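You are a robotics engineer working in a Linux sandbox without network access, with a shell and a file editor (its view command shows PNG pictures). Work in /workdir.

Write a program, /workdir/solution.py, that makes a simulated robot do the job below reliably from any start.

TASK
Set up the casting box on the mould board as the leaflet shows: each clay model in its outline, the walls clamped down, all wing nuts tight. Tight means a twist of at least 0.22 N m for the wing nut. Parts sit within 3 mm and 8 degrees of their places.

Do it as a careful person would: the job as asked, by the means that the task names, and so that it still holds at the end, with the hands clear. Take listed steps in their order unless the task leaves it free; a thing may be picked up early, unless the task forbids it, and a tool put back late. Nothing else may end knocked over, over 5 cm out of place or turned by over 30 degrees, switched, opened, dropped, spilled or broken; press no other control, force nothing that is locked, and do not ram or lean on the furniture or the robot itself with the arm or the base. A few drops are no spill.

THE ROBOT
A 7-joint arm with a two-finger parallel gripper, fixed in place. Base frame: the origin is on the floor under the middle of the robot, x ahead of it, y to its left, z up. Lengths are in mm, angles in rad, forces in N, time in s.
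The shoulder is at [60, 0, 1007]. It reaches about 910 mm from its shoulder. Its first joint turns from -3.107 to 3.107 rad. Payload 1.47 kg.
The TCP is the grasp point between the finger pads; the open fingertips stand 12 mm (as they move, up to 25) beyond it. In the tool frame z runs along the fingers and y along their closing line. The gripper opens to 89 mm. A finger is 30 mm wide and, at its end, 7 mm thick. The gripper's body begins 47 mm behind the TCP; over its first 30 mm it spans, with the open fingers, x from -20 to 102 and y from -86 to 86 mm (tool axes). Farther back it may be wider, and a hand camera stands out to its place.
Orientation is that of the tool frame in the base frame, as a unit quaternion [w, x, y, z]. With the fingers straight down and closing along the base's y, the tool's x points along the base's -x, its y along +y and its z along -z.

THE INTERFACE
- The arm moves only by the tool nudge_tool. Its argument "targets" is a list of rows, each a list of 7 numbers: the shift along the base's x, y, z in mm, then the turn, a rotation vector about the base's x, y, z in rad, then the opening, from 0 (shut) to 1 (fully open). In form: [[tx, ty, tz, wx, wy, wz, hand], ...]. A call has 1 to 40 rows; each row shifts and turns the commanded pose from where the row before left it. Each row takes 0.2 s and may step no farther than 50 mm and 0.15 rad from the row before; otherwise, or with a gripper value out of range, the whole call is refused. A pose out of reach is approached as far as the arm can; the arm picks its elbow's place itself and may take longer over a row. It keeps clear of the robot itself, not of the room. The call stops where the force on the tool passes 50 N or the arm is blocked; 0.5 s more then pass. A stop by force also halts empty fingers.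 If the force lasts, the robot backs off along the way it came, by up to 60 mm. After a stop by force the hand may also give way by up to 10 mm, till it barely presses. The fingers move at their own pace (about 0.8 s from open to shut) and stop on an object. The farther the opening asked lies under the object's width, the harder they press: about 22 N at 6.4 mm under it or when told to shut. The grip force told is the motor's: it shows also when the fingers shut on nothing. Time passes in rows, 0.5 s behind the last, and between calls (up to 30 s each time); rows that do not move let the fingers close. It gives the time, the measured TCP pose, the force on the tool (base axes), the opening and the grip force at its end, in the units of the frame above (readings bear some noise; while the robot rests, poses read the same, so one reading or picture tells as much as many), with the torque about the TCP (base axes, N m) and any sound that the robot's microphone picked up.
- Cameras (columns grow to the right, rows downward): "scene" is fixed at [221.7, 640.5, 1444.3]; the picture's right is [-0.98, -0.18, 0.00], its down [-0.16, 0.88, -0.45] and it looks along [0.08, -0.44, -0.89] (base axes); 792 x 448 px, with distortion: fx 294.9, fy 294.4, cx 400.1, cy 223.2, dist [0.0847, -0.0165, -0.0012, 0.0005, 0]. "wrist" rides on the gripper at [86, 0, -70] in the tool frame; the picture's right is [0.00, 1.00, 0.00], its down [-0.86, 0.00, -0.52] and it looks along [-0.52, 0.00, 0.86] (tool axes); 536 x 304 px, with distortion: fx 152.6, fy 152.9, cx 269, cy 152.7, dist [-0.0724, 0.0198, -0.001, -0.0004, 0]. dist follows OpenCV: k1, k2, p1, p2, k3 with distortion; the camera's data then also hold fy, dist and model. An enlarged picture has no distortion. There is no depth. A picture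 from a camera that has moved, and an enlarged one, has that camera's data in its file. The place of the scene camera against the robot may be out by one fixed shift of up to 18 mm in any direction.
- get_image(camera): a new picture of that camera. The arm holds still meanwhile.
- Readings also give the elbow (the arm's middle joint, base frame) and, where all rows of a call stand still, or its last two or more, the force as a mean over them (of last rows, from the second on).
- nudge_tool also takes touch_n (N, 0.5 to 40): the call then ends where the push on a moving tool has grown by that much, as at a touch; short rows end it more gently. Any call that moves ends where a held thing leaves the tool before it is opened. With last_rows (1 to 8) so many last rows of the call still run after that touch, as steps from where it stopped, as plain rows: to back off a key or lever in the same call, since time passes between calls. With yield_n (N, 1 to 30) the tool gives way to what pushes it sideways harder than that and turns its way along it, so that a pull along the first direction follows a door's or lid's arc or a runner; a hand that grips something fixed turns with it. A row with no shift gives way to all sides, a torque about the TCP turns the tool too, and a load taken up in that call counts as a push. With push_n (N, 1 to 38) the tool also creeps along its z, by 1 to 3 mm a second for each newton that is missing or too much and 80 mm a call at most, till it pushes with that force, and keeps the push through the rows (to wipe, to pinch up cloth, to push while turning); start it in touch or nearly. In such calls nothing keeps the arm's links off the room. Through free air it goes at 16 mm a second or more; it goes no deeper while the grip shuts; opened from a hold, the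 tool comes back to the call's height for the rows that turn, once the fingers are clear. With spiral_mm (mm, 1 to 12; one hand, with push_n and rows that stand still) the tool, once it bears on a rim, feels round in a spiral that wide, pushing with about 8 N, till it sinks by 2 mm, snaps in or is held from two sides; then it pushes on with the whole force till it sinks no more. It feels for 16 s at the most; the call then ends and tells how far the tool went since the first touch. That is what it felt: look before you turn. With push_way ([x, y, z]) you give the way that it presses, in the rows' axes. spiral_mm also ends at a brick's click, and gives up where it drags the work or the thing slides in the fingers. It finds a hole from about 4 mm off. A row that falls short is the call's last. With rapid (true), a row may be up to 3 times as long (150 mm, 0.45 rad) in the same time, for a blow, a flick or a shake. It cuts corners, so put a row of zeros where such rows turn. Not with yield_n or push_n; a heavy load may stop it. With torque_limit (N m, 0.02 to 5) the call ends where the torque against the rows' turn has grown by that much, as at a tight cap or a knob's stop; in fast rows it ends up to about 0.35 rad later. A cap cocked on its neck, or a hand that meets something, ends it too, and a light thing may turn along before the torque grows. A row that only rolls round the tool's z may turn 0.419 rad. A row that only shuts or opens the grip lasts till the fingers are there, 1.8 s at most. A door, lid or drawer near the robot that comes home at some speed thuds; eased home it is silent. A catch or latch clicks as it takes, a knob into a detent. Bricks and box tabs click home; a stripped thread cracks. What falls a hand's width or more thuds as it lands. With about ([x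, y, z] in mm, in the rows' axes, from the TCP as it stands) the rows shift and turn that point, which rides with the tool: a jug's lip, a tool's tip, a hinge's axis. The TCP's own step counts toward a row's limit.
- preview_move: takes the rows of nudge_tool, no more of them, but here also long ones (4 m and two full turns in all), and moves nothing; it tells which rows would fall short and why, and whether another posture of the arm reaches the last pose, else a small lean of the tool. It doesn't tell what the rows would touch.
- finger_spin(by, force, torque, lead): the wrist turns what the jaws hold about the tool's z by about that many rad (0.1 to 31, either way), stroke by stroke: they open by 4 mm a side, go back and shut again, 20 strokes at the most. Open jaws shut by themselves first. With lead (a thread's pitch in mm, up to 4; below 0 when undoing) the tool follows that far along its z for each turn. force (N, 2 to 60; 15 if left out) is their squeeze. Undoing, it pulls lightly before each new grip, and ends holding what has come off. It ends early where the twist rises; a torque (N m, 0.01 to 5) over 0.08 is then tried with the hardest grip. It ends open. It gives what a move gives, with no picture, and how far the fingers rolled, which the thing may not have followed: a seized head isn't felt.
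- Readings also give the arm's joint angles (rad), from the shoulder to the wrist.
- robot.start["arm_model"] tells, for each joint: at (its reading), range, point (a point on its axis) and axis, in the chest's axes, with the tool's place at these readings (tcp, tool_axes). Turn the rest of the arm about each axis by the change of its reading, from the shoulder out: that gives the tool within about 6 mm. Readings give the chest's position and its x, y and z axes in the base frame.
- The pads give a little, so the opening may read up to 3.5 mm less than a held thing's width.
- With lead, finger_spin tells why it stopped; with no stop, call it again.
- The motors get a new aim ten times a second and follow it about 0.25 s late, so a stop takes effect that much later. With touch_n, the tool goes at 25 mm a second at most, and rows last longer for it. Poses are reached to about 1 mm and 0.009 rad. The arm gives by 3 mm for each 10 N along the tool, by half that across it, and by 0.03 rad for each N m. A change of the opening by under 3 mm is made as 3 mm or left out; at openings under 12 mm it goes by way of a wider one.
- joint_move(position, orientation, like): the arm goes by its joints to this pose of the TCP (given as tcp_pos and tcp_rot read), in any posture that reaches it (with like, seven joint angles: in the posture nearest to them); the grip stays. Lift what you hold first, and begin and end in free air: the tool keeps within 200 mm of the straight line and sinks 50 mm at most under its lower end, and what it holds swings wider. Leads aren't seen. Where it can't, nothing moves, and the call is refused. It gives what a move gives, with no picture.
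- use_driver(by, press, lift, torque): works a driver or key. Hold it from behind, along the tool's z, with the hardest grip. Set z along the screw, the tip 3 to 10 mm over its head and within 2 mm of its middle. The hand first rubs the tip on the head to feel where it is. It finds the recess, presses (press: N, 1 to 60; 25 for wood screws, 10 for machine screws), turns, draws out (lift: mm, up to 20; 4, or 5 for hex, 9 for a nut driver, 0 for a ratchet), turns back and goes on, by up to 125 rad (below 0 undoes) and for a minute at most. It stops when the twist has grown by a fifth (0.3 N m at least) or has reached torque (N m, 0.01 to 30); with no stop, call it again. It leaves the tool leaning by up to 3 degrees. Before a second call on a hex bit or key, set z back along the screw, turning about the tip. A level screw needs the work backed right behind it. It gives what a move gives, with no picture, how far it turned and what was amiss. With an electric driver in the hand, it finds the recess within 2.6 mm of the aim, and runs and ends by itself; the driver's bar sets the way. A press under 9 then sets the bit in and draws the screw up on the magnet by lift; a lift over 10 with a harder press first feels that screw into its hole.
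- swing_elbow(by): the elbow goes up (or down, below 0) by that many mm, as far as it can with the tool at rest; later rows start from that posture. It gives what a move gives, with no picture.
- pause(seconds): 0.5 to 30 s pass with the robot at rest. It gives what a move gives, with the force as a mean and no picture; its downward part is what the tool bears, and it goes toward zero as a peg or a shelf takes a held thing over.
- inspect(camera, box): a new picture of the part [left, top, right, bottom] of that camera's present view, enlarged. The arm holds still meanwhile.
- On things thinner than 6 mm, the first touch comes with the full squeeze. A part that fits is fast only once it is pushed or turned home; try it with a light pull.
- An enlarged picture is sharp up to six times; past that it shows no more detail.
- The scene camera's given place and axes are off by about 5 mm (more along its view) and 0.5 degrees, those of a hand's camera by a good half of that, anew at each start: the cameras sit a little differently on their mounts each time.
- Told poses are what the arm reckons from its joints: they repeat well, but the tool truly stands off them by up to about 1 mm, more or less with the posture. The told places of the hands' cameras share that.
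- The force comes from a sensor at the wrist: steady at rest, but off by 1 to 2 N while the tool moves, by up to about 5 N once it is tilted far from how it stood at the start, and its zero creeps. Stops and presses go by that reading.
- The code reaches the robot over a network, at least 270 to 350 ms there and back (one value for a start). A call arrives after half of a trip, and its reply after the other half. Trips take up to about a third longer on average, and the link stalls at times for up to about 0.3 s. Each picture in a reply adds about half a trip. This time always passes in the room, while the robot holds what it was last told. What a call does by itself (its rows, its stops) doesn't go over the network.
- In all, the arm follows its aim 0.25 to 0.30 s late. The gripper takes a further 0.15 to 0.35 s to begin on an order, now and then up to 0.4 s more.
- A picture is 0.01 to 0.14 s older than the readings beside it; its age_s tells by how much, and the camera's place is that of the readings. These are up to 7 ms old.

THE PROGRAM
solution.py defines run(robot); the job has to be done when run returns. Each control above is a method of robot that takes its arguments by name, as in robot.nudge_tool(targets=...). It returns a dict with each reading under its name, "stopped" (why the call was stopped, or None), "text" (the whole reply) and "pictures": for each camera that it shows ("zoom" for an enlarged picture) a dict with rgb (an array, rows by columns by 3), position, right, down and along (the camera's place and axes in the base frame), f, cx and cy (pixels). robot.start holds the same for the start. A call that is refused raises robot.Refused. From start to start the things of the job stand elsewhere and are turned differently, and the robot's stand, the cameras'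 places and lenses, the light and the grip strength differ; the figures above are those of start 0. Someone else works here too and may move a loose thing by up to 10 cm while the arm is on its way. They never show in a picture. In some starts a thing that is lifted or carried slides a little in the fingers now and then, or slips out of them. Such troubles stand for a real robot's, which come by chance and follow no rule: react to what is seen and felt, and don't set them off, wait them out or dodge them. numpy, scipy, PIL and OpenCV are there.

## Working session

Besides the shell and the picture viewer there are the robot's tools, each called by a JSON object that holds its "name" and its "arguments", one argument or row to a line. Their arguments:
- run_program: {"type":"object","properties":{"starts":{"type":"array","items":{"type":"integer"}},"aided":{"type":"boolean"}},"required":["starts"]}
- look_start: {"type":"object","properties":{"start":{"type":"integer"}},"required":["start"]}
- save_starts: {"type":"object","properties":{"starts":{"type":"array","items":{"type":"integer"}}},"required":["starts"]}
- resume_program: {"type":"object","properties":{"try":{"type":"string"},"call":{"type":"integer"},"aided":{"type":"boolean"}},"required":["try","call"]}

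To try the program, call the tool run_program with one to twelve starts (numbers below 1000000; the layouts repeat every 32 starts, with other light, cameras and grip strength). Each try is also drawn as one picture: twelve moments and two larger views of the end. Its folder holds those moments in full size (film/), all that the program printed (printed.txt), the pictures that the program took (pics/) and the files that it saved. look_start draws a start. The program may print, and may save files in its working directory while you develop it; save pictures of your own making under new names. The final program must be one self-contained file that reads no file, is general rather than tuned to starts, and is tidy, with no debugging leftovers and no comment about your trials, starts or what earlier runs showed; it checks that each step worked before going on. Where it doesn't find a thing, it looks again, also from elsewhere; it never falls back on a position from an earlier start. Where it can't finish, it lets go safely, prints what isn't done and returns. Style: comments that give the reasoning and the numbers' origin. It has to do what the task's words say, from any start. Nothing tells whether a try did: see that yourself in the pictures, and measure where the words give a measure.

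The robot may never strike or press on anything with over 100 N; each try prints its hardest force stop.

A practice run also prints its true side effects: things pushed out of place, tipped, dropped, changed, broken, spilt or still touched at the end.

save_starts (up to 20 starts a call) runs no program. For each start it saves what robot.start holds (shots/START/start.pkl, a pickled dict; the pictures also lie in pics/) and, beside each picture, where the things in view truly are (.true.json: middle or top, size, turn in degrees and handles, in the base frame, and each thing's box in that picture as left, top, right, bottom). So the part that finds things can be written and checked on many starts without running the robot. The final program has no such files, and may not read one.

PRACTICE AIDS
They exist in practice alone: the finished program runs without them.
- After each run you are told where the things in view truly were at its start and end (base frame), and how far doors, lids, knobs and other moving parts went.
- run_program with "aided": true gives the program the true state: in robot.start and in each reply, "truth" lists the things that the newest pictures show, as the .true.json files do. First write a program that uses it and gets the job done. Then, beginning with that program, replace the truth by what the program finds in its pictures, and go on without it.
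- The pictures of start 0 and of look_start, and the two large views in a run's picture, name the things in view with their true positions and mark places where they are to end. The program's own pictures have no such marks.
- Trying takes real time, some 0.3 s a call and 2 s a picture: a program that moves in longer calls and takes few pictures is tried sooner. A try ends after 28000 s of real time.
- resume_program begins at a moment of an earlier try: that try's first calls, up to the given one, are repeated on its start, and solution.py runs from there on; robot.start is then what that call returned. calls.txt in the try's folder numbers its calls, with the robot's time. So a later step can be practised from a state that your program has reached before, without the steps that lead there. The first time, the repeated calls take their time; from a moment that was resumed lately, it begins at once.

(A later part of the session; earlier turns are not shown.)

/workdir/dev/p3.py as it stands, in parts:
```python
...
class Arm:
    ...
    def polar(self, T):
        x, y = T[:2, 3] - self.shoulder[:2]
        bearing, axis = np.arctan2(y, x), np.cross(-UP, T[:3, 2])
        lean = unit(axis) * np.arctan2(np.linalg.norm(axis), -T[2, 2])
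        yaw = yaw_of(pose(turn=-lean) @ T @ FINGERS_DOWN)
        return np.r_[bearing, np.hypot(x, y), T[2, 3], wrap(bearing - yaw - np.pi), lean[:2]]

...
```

{"name": "run_program", "arguments": {
  "starts": [40,41,42,43],
  "aided": true
}}

```text
start 40: the program ran to its end; ended at 1324 s after 511 calls; force stops 0; side effects: none; picture: runs/028_start40/film.png
truly, at the start (base frame, mm): owl model middle [561.0, 405.0, 749.0], turned 89.0 degrees; bear model middle [368.0, 155.0, 749.0], turned 16.0 degrees; pig model middle [520.0, 195.0, 748.0], turned 179.0 degrees; paw model middle [557.0, 126.0, 748.0], turned -43.0 degrees; heart model middle [464.0, 38.0, 748.0], turned 89.0 degrees; leaf model middle [654.0, 368.0, 748.0], turned 149.0 degrees; long mould wall middle [52.0, 536.0, 772.0], turned -45.0 degrees; short mould wall middle [-13.0, 471.0, 772.0], turned -45.0 degrees; clamp bar middle [97.0, 676.0, 746.0], turned -41.0 degrees; long mould wall middle [84.0, 569.0, 772.0], turned -45.0 degrees; short mould wall middle [19.0, 504.0, 772.0], turned -45.0 degrees; clamp bar middle [227.0, 813.0, 746.0], turned -61.0 degrees; thick washer middle [440.0, 553.0, 744.0], turned 18.0 degrees; thick washer middle [412.0, 197.0, 744.0], turned 90.0 degrees; thick washer middle [708.0, 306.0, 744.0], turned 65.0 degrees; thick washer middle [667.0, 131.0, 744.0], turned -125.0 degrees
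truly, at the end (base frame, mm): owl model middle [292.0, 447.0, 767.0], turned -45.0 degrees; bear model middle [546.0, 216.0, 760.0], turned 110.0 degrees; pig model middle [376.0, 363.0, 766.0], turned -45.0 degrees; paw model middle [496.0, 110.0, 748.0], turned 128.0 degrees; heart model middle [288.0, 359.0, 766.0], turned -44.0 degrees; leaf model middle [332.0, 317.0, 766.0], turned 135.0 degrees; long mould wall middle [408.0, 241.0, 744.0], turned -135.0 degrees; short mould wall middle [680.0, 282.0, 744.0], turned -73.0 degrees; clamp bar middle [97.0, 676.0, 746.0], turned -41.0 degrees; long mould wall middle [362.0, 433.0, 778.0], turned -45.0 degrees; short mould wall middle [382.0, 312.0, 778.0], turned -135.0 degrees; clamp bar middle [227.0, 813.0, 746.0], turned -61.0 degrees; thick washer middle [440.0, 553.0, 744.0], turned 18.0 degrees; thick washer middle [626.0, 57.0, 744.0], turned 171.0 degrees; thick washer middle [723.0, 312.0, 744.0], turned 66.0 degrees; thick washer middle [667.0, 131.0, 744.0], turned -125.0 degrees
LOST bear no bear is to be found
LOST paw the jaws shut to 0 mm, the paw measures 43
LOST long wall too many steps
LOST short wall too many steps

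start 41: the program ran to its end; ended at 1199 s after 462 calls; force stops 0; side effects: none; picture: runs/028_start41/film.png
truly, at the start (base frame, mm): owl model middle [393.0, -115.0, 749.0], turned 137.0 degrees; bear model middle [243.0, -228.0, 749.0], turned -109.0 degrees; pig model middle [336.0, -210.0, 748.0], turned 179.0 degrees; paw model middle [605.0, -66.0, 748.0], turned -151.0 degrees; heart model middle [483.0, -363.0, 748.0], turned 141.0 degrees; leaf model middle [550.0, -322.0, 748.0], turned -175.0 degrees; long mould wall middle [328.0, 366.0, 772.0], turned -88.0 degrees; short mould wall middle [236.0, 363.0, 772.0], turned -88.0 degrees; clamp bar middle [606.0, 328.0, 746.0], turned 92.0 degrees; long mould wall middle [374.0, 368.0, 772.0], turned -88.0 degrees; short mould wall middle [282.0, 365.0, 772.0], turned -88.0 degrees; clamp bar middle [488.0, 354.0, 746.0], turned -119.0 degrees; thick washer middle [575.0, 124.0, 744.0], turned -132.0 degrees; thick washer middle [471.0, -168.0, 744.0], turned 87.0 degrees; thick washer middle [467.0, -282.0, 744.0], turned -139.0 degrees; thick washer middle [545.0, -41.0, 744.0], turned 148.0 degrees
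truly, at the end (base frame, mm): owl model middle [422.0, 111.0, 767.0], turned -90.0 degrees; bear model middle [422.0, 50.0, 767.0], turned -90.0 degrees; pig model middle [422.0, -9.0, 766.0], turned -90.0 degrees; paw model middle [358.0, 110.0, 766.0], turned -90.0 degrees; heart model middle [357.0, 50.0, 766.0], turned -90.0 degrees; leaf model middle [358.0, -9.0, 766.0], turned -90.0 degrees; long mould wall middle [318.0, 51.0, 778.0], turned 90.0 degrees; short mould wall middle [554.0, -375.0, 744.0], turned 4.0 degrees; clamp bar middle [606.0, 328.0, 746.0], turned 92.0 degrees; long mould wall middle [462.0, 50.0, 778.0], turned -90.0 degrees; short mould wall middle [389.0, -50.0, 778.0], turned 180.0 degrees; clamp bar middle [488.0, 354.0, 746.0], turned -119.0 degrees; thick washer middle [575.0, 124.0, 744.0], turned -132.0 degrees; thick washer middle [578.0, -249.0, 744.0], turned 74.0 degrees; thick washer middle [467.0, -282.0, 744.0], turned -139.0 degrees; thick washer middle [545.0, -41.0, 744.0], turned 148.0 degrees
LOST short wall too many steps

start 42: the program ran to its end; ended at 1152 s after 459 calls; force stops 0; side effects: none; picture: runs/028_start42/film.png
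truly, at the start (base frame, mm): owl model middle [388.0, -469.0, 749.0], turned 174.0 degrees; bear model middle [429.0, -308.0, 749.0], turned -150.0 degrees; pig model middle [519.0, -409.0, 748.0], turned 9.0 degrees; paw model middle [411.0, -207.0, 748.0], turned -22.0 degrees; heart model middle [436.0, -406.0, 748.0], turned -82.0 degrees; leaf model middle [304.0, -468.0, 748.0], turned -125.0 degrees; long mould wall middle [416.0, 336.0, 772.0], turned -108.0 degrees; short mould wall middle [329.0, 365.0, 772.0], turned -108.0 degrees; clamp bar middle [700.0, 365.0, 746.0], turned 49.0 degrees; long mould wall middle [460.0, 322.0, 772.0], turned -108.0 degrees; short mould wall middle [373.0, 351.0, 772.0], turned -108.0 degrees; clamp bar middle [542.0, 309.0, 746.0], turned 92.0 degrees; thick washer middle [277.0, 60.0, 744.0], turned 37.0 degrees; thick washer middle [560.0, -291.0, 744.0], turned -155.0 degrees; thick washer middle [296.0, -265.0, 744.0], turned 24.0 degrees; thick washer middle [631.0, -309.0, 744.0], turned -70.0 degrees
truly, at the end (base frame, mm): owl model middle [472.0, 61.0, 767.0], turned -90.0 degrees; bear model middle [473.0, 1.0, 767.0], turned -90.0 degrees; pig model middle [578.0, -384.0, 759.0], turned 8.0 degrees; paw model middle [409.0, 60.0, 766.0], turned -91.0 degrees; heart model middle [407.0, 0.0, 766.0], turned -90.0 degrees; leaf model middle [408.0, -60.0, 766.0], turned -90.0 degrees; long mould wall middle [402.0, -337.0, 744.0], turned 107.0 degrees; short mould wall middle [663.0, -141.0, 744.0], turned 96.0 degrees; clamp bar middle [700.0, 365.0, 746.0], turned 49.0 degrees; long mould wall middle [512.0, 0.0, 778.0], turned -90.0 degrees; short mould wall middle [440.0, -100.0, 778.0], turned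 -180.0 degrees; clamp bar middle [542.0, 309.0, 746.0], turned 92.0 degrees; thick washer middle [277.0, 60.0, 744.0], turned 37.0 degrees; thick washer middle [560.0, -291.0, 744.0], turned -155.0 degrees; thick washer middle [296.0, -265.0, 744.0], turned 24.0 degrees; thick washer middle [631.0, -309.0, 744.0], turned -70.0 degrees
LOST pig no pig is to be found
LOST long wall the jaws shut to 0 mm, the long wall measures 10
LOST short wall the nut slipped out of the fingers

start 43: the program ran to its end; ended at 1086 s after 434 calls; force stops 0; side effects: none; picture: runs/028_start43/film.png
truly, at the start (base frame, mm): owl model middle [652.0, 389.0, 749.0], turned -133.0 degrees; bear model middle [410.0, 136.0, 749.0], turned 111.0 degrees; pig model middle [517.0, 249.0, 748.0], turned 135.0 degrees; paw model middle [692.0, 255.0, 748.0], turned -106.0 degrees; heart model middle [240.0, 294.0, 748.0], turned 166.0 degrees; leaf model middle [475.0, 95.0, 748.0], turned 167.0 degrees; long mould wall middle [46.0, 644.0, 772.0], turned -48.0 degrees; short mould wall middle [-23.0, 583.0, 772.0], turned -48.0 degrees; clamp bar middle [137.0, 731.0, 746.0], turned 142.0 degrees; long mould wall middle [80.0, 675.0, 772.0], turned -48.0 degrees; short mould wall middle [11.0, 614.0, 772.0], turned -48.0 degrees; clamp bar middle [325.0, 715.0, 746.0], turned -47.0 degrees; thick washer middle [655.0, 61.0, 744.0], turned 28.0 degrees; thick washer middle [443.0, 591.0, 744.0], turned -7.0 degrees; thick washer middle [713.0, 347.0, 744.0], turned -121.0 degrees; thick washer middle [575.0, 78.0, 744.0], turned -119.0 degrees
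truly, at the end (base frame, mm): 
LOST bear the jaws shut to 14 mm, the bear measures 46
LOST short wall too many steps
```

```bash
cd /workdir; cat > dev/lh.sh <<'E'
# sh dev/lh.sh RUN FROM TO : very compact log
awk -v a=$2 -v b=$3 '$1>=a && $1<=b' runs/$1/log.txt | grep -vE " lower -?[0-9]| hold | seated | sits | cal |survey" | sed -E 's/^ *([0-9]+) +[0-9]+ /\1 /; s/ polar.*//; s/ r [0-9]+$//; s/(stood \[[^]]*\]).*/\1/; s/the commanded pose is now the measured one//; s/nudge_tool//; s/ +/ /g; s/([0-9][0-9])\.[0-9]([] ])/\1\2/g' | cut -c1-130
E
sh dev/lh.sh 028_start40 0 600 | sed -n '/LAB/,$p'
```

```text
80 LAB overturn bear
85 pick bear w 45 gap 45 play 7.0
93 FAILED the jaws shut to 39 mm, the bear measures 46
96 ! {} ['heard: thud'] gap 47 F [-0.1, 0.0, 0.0]
105 locate bear False [586 189. 760] moved 0.0 lean 90 merit [0.9, 0.81]
105 FAILED no bear is to be found
105 CHAOS LOST bear no bear is to be found
109 stray [283 48 2. ] 90 [740.0, 780] away 49
113 locate paw True [557 125 746] moved 0.6 lean 0 merit [1.27, 0.65]
113 LAB overturn paw
118 pick paw w 42 gap 42 play 7.0
133 stood [565 127 746. ]
135 locate paw True [566 129 759] moved 26 lean 176 merit [1.01, 0.84]
135 truth [565.0, 129.0, 748] 177 [739.0, 758]
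139 ! {} stopped in row 2: the held thing left the tool; [] gap 2.4 F [0.0, 0.4, -0.1]
139 FAILED the jaws shut to 2 mm, the paw measures 43
147 locate paw True [545 129 759] moved 8.4 lean 177 merit [1.12, 1.05]
147 locate paw True [545 129 759] moved 21 lean 177 merit None
147 truth [544.0, 129.0, 748] 177 [739.0, 758]
151 FAILED the jaws shut to 0 mm, the paw measures 43
155 locate paw True [528 110 759] moved 26 lean 179 merit [1.05, 0.73]
155 truth [525.0, 108.0, 748] 177 [739.0, 758]
159 FAILED the jaws shut to 0 mm, the paw measures 43
167 locate paw True [513 98 759] moved 8.8 lean 176 merit [1.12, 1.04]
167 locate paw True [513 98 759] moved 18 lean 176 merit None
167 truth [511.0, 98.0, 748] 177 [739.0, 758]
171 ! {} stopped in row 2: the held thing left the tool; [] gap 0.0 F [-0.6, -0.3, 0.1]
171 FAILED the jaws shut to 0 mm, the paw measures 43
171 CHAOS LOST paw the jaws shut to 0 mm, the paw measures 43
175 stray [322 -61 -10. ] 177 [739.0, 758] away 24
179 locate heart True [465. 38 746. ] moved 0.4 lean 0 merit [1.31, 0.85]
179 LAB overturn heart
183 FAILED the jaws shut to 0 mm, the heart measures 37
191 locate heart True [518 -11 746. ] moved 0.1 lean 0 merit [1.3, 1.28]
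191 locate heart True [518 -11 746. ] moved 75 lean 0 merit None
196 pick heart w 36 gap 36 play 7.0
204 == installed heart
207 locate washer True [412 197 744] moved 0.5 lean 0 merit [1.22, 0.61]
207 LAB washer
212 pick washer w 22 gap 22 play 7.0
220 stood [603 54 759]
222 locate washer True [603 49 751. ] moved 14 lean 90 merit [1.15, 1.04]
222 truth [603.0, 49.0, 751] 90 [737.0, 765]
227 pick washer w 22 gap 21 play 7.0
234 stood [623 56 744. ]
236 locate washer True [626 56 744. ] moved 3.1 lean 0 merit [1.26, 0.65]
236 truth [626.0, 57.0, 744] 180 [740.0, 748]
239 locate long wall True [ 84 569 772. ] moved 0.3 lean 0 merit [1.19, 1.02]
244 pick long wall w 8.8 gap 8.8 play 7.0
251 == installed long wall
253 locate long wall True [ 52. 537. 772.] moved 6.9 lean 0 merit [1.12, 0.99]
258 pick long wall w 8.7 gap 8.8 play 7.0
261 LAB topple long wall
265 locate long wall True [403 230 763] moved 18 lean 83 merit [1.06, 0.92]
265 truth [409.0, 239.0, 744] 90 [740.0, 749]
269 FAILED the jaws shut to 0 mm, the long wall measures 52
273 locate long wall True [409 239 744] moved 18 lean 90 merit [1.22, 1.02]
273 truth [409.0, 239.0, 744] 90 [740.0, 749]
276 locate nut True [289 166 748] moved 4.0 lean 90 merit [1.2, 0.89]
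281 pick nut w 18 gap 16 play 3.5
286 aside [410. 148. 826]
289 locate long wall True [409 239 744] moved 0.5 lean 90 merit [1.23, 1.02]
289 truth [409.0, 239.0, 744] 90 [740.0, 749]
291 locate nut True [420 151 748. ] moved 6.2 lean 90 merit [1.24, 0.83]
296 pick nut w 18 gap 20 play 6.0
300 aside [428 155 826]
302 locate long wall True [410. 239 744] moved 0.4 lean 90 merit [1.24, 1.03]
302 truth [409.0, 239.0, 744] 90 [740.0, 749]
304 locate nut True [428 155 748. ] moved 0.7 lean 90 merit [1.24, 0.89]
309 pick nut w 18 gap 20 play 6.0
313 aside [428 156. 825]
315 locate long wall True [409 239 744] moved 0.6 lean 90 merit [1.21, 1.02]
315 truth [409.0, 239.0, 744] 90 [740.0, 749]
317 locate nut True [427 156 748. ] moved 1.2 lean 90 merit [1.28, 0.89]
322 pick nut w 18 gap 20 play 6.0
326 aside [428 156 825]
328 locate long wall True [410. 239 744] moved 0.5 lean 90 merit [1.23, 1.05]
328 truth [409.0, 239.0, 744] 90 [740.0, 749]
330 locate nut True [428. 156 747] moved 0.8 lean 90 merit [1.27, 0.93]
335 pick nut w 18 gap 20 play 6.0
339 aside [428 156 825]
341 locate long wall True [408 237 748] moved 4.6 lean 90 merit [0.99, 0.98]
341 truth [409.0, 239.0, 744] 90 [740.0, 749]
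345 FAILED the jaws shut to 0 mm, the long wall measures 52
349 locate long wall True [408 241 744] moved 5.3 lean 90 merit [1.17, 1.09]
349 truth [408.0, 241.0, 744] 90 [740.0, 749]
351 locate nut True [427 156 747] moved 0.7 lean 90 merit [1.24, 0.95]
356 pick nut w 18 gap 20 play 6.0
360 aside [428 156. 825]
360 FAILED too many steps
360 CHAOS LOST long wall too many steps
364 stray [168. -31 -14. ] 90 [740.0, 749] away 1
369 locate short wall True [ 19 504 771] moved 0.6 lean 0 merit [1.19, 1.1]
374 pick short wall w 8.7 gap 8.8 play 7.0
381 == installed short wall
384 locate short wall True [-12 471 772] moved 0.9 lean 0 merit [1.27, 1.17]
389 pick short wall w 8.6 gap 8.8 play 7.0
392 ! {} ['out of reach, approached as far as the arm can: row 2 (row 2: the arm is stretched; short by 5.0 mm and 0.052 rad)'] ga
392 FAILED the arm didn't arrive: it fell short
397 aside [550 412 856. ]
399 locate short wall True [574 414 744] moved 6.4 lean 90 merit [1.24, 1.07]
399 truth [574.0, 415.0, 744] 90 [740.0, 749]
404 pick short wall w 51 gap 52 play 3.5
408 aside [671 189 823]
411 locate short wall True [633 175. 744] moved 0.6 lean 90 merit [1.15, 0.95]
411 truth [634.0, 175.0, 744] 90 [740.0, 749]
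416 pick short wall w 18 gap 18 play 1.8
425 stood [651 273 766. ]
427 locate short wall True [687 287 744] moved 13 lean 90 merit [1.21, 1.07]
427 truth [687.0, 288.0, 744] 90 [740.0, 749]
432 pick short wall w 51 gap 52 play 6.0
436 aside [679 226. 824]
438 locate short wall True [717 241 744] moved 1.3 lean 90 merit [1.23, 1.01]
438 truth [717.0, 242.0, 744] 90 [740.0, 749]
443 pick short wall w 18 gap 19 play 1.8
451 stood [652 272 766. ]
453 locate short wall True [679 282 744] moved 5.3 lean 90 merit [1.23, 1.05]
453 truth [679.0, 282.0, 744] 90 [740.0, 749]
458 pick short wall w 51 gap 52 play 6.0
462 aside [678 226 823]
464 locate short wall True [717 240 744] moved 0.9 lean 90 merit [1.19, 0.87]
464 truth [717.0, 241.0, 744] 90 [740.0, 749]
469 pick short wall w 18 gap 18 play 1.8
477 stood [652 273 766. ]
479 locate short wall True [680 282 744] moved 5.5 lean 90 merit [1.23, 1.07]
479 truth [680.0, 283.0, 744] 90 [740.0, 749]
484 pick short wall w 51 gap 52 play 6.0
488 aside [679 226 823]
491 locate short wall True [717 240 744. ] moved 1.1 lean 90 merit [1.22, 0.95]
491 truth [717.0, 241.0, 744] 90 [740.0, 749]
496 pick short wall w 18 gap 18 play 1.8
505 stood [651 273 766. ]
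505 FAILED too many steps
505 CHAOS LOST short wall too many steps
509 stray [331. 190 -14. ] 90 [740.0, 749] away 37
511 end, cpu 95
```

```bash
cd /workdir && for s in 41 42 43; do echo "#### $s"; sh dev/lh.sh 028_start$s 0 600 | sed -n '/LAB/,$p' | grep -vE " pick | aside |lean 0 |washer|installed|locate nut" | awk '/truth/{printf "   <%s %s %s t%s>", $3,$4,$5,$6; next} {printf "\n%s", $0}' | sed -E 's/\.0//g; s/ merit \[([0-9.]+),[^]]*\]/ m\1/; s/locate //; s/True //' | cut -c1-110 | head -62; done
```

```text
#### 41

110 LAB overturn paw
129 stood [ 595 -166. 746]
135 paw [ 594 -166 751] moved 0.4 lean 180 m1.23
135 paw [ 594 -166 751] moved 17 lean 180 merit None   <[594, -165, 748] t177>
155 stood [ 593 -165 746]
171 LAB overturn heart
176 ! {} stopped in row 5: the held thing left the tool; [] gap 0 F [0.1, -0.1, 0.5]
177 FAILED the heart slipped out of the fingers
207 stood [ 569 -246. 758]
235 LAB topple long wall
240 long wall [ 358 -187. 744] moved 1.4 lean 90 m14   <[359, -187, 744] t90>
245 ! {} stopped in row 5: the held thing left the tool; [] gap 41 F [-0.3, 0.1, 0.2]
246 FAILED the long wall slipped out of the fingers
250 long wall [ 352 -211 766. ] moved 8.6 lean 2 m0.75   <[358, -189, 744] t90>
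254 FAILED the jaws shut to 0 mm, the long wall measures 10
258 long wall [ 357 -189. 744] moved 8.8 lean 90 m14   <[358, -189, 744] t90>
270 long wall [ 366 -257 744] moved 1 lean 90 m1.26   <[366, -258, 744] t90>
284 stood [ 471 -378 766]
342 anew gap 9
360 LAB topple short wall
365 short wall [ 351 -199 744] moved 4.2 lean 90 m1.23   <[352, -200, 744] t90>
376 short wall [ 378 -241 744] moved 0.9 lean 90 m1.16   <[379, -242, 744] t90>
389 stood [ 621 -331 766]
391 short wall [ 651 -343. 744] moved 6.8 lean 90 m1.28   <[651, -343, 744] t90>
403 short wall [ 562 -383 744. ] moved 0.6 lean 90 m1.23   <[563, -384, 744] t90>
414 short wall [ 554 -375 743] moved 0.4 lean 90 m1.27   <[554, -376, 744] t90>
425 short wall [ 553 -374 744. ] moved 0.8 lean 90 m1.3   <[554, -375, 744] t90>
436 short wall [ 554 -374 744. ] moved 0.3 lean 90 m1.26   <[554, -375, 744] t90>
447 short wall [ 554. -374 743] moved 1 lean 90 m1.26   <[554, -375, 744] t90>
456 FAILED too many steps
456 CHAOS LOST short wall too many steps
460 stray [425. 164 -14] 90 [740, 749] away 0
462 end, cpu 69
#### 42

79 LAB overturn pig
92 FAILED the jaws shut to 37 mm, the pig measures 47
95 ! {} ['heard: thud'] gap 45 F [-0.1, 0.5, -0.2]
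104 pig False [ 530 -432. 767] moved 0 lean 90 m0.79
104 FAILED no pig is to be found
104 CHAOS LOST pig no pig is to be found
108 stray [384 138. 1.1] 90 [739, 779] away 68
112 LAB overturn paw
131 stood [ 455 -334 745]
133 paw [ 458 -334 759] moved 25 lean 176 m15   <[458, -334, 748] t177>
137 FAILED the jaws shut to 36 mm, the paw measures 43
141 paw [ 450 -328 760] moved 10 lean 175 m0.99   <[449, -328, 748] t177>
145 FAILED the jaws shut to 26 mm, the paw measures 42
149 paw [ 445 -326 760] moved 5 lean 175 m0.99   <[445, -326, 748] t177>
153 FAILED the jaws shut to 0 mm, the paw measures 44
163 paw [ 438 -304 751] moved 1.7 lean 180 m1.12
163 paw [ 438 -304 751] moved 26 lean 180 merit None   <[437, -303, 748] t177>
182 stood [ 457 -335 745]
199 LAB overturn leaf
218 stood [ 339 -436. 745]
220 leaf [ 342 -433 751] moved 17 lean 180 m16   <[343, -433, 748] t174>
239 stood [ 341 -437 745]
282 LAB topple long wall
287 long wall [ 395 -334 744] moved 1.4 lean 90 m13   <[395, -335, 744] t90>
292 FAILED there is no free spot for the long wall
299 long wall [ 423 -330 772] moved 4.6 lean 1 m0.89   <[402, -335, 744] t90>
303 FAILED the jaws shut to 0 mm, the long wall measures 10
307 long wall [ 404 -337 751] moved 9.8 lean 96 m1.1   <[402, -335, 744] t90>
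310 lower(pick) 3.3
310 FAILED a finger met something on the way down to the long wall
314 long wall [ 421 -326 765] moved 16 lean 2 m0.88   <[402, -337, 744] t90>
318 FAILED the jaws shut to 0 mm, the long wall measures 10
318 CHAOS LOST long wall the jaws shut to 0 mm, the long wall measures 10
322 stray [337 -37 -13] 90 [740, 749] away 31
349 ! {} stopped in row 40: the held thing left the tool; ['heard: thud'] gap 0 F [-0.1, 0.3, -0.1]
350 FAILED the short wall slipped out of the fingers
354 short wall [ 663 -140 744] moved 10 lean 90 m1.16   <[663, -141, 744] t90>
367 short wall [ 663 -140 744] moved 0.4 lean 90 m1.2   <[663, -141, 744] t90>
380 short wall [ 663 -140. 744] moved 0.3 lean 90 m1.2   <[663, -141, 744] t90>
393 short wall [ 663 -140 744] moved 0.6 lean 90 m1.18   <[663, -141, 744] t90>
406 short wall [ 663 -140 744] moved 0.2 lean 90 m1.2   <[663, -141, 744] t90>
419 short wall [ 663 -140 744] moved 0.3 lean 90 m1.19   <[663, -141, 744] t90>
432 short wall [ 663 -140. 744] moved 0.4 lean 90 m1.19   <[663, -141, 744] t90>
445 short wall [ 663 -140 744] moved 0.3 lean 90 m1.2   <[663, -141, 744] t90>
452 ! {} stopped in row 5: the held thing left the tool; [] gap 0 F [0.1, 0.4, -0.5]
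453 FAILED the nut slipped out of the fingers
453 CHAOS LOST short wall the nut slipped out of the fingers
457 stray [141 223 -13] 90 [740, 749] away 1
459 end, cpu 74
#### 43

76 LAB overturn bear
90 FAILED the jaws shut to 41 mm, the bear measures 46
93 ! {} ['heard: thud'] gap 49 F [-0.1, 0.1, 0.2]
100 bear [475 318 759] moved 8.5 lean 176 m11
100 bear [475 318 759] moved 137 lean 176 merit None   <[473, 318, 748] t172>
104 FAILED the jaws shut to 14 mm, the bear measures 46
112 bear [476 307 759] moved 8.5 lean 176 m1.26
112 bear [476 307 759] moved 11 lean 176 merit None   <[475, 307, 748] t172>
116 FAILED the jaws shut to 14 mm, the bear measures 46
120 bear [469 318 759] moved 13 lean 175 m0.91   <[467, 318, 748] t172>
124 FAILED the jaws shut to 14 mm, the bear measures 47
132 bear [478 310 759] moved 8.4 lean 176 m1.28
132 bear [478 310 759] moved 11 lean 176 merit None   <[477, 309, 748] t172>
136 FAILED the jaws shut to 14 mm, the bear measures 46
136 CHAOS LOST bear the jaws shut to 14 mm, the bear measures 46
140 stray [206 15 -9.7] 172 [736, 759] away 17
144 LAB overturn paw
163 stood [665 256 745]
165 paw [670. 255 759] moved 25 lean 179 m13   <[668, 255, 748] t177>
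169 FAILED the jaws shut to 39 mm, the paw measures 43
177 paw [672. 254 750] moved 0.6 lean 180 m1.23
177 paw [672. 254 750] moved 8.5 lean 180 merit None   <[670, 255, 748] t177>
196 stood [670 255 745]
241 stood [600 80 759]   <[598, 84, 751] t90>
256 stood [600 81 743]
283 LAB topple long wall
287 long wall [483 227 744] moved 2.3 lean 90 m13
301 stood [591 316 765]
341 LAB topple short wall
350 FAILED the jaws shut to 0 mm, the short wall measures 9
354 short wall [631 321 744. ] moved 50 lean 90 m12
360 ! {} stopped in row 5: the held thing left the tool; [] gap 14 F [-0.4, 0.3, -0.3]
361 FAILED the short wall slipped out of the fingers
369 FAILED the jaws shut to 0 mm, the short wall measures 9
373 short wall [628 334 743] moved 53 lean 90 m14
375 ! {} ['out of reach, approached as far as the arm can: row 8 (row 8: the arm is stretched; short by 6 mm a
375 FAILED the arm didn't arrive: it fell short
379 short wall [628 334 743] moved 0.4 lean 90 m1.29
392 stood [603 323 765]
394 short wall [628 335 744. ] moved 4.9 lean 90 m1.27
405 short wall [622 344 743] moved 0.8 lean 90 m1.3
418 stood [584 315 765]
420 short wall [612 326 744. ] moved 6 lean 90 m1.25
429 FAILED too many steps
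429 CHAOS LOST short wall too many steps
434 end, cpu 61
```

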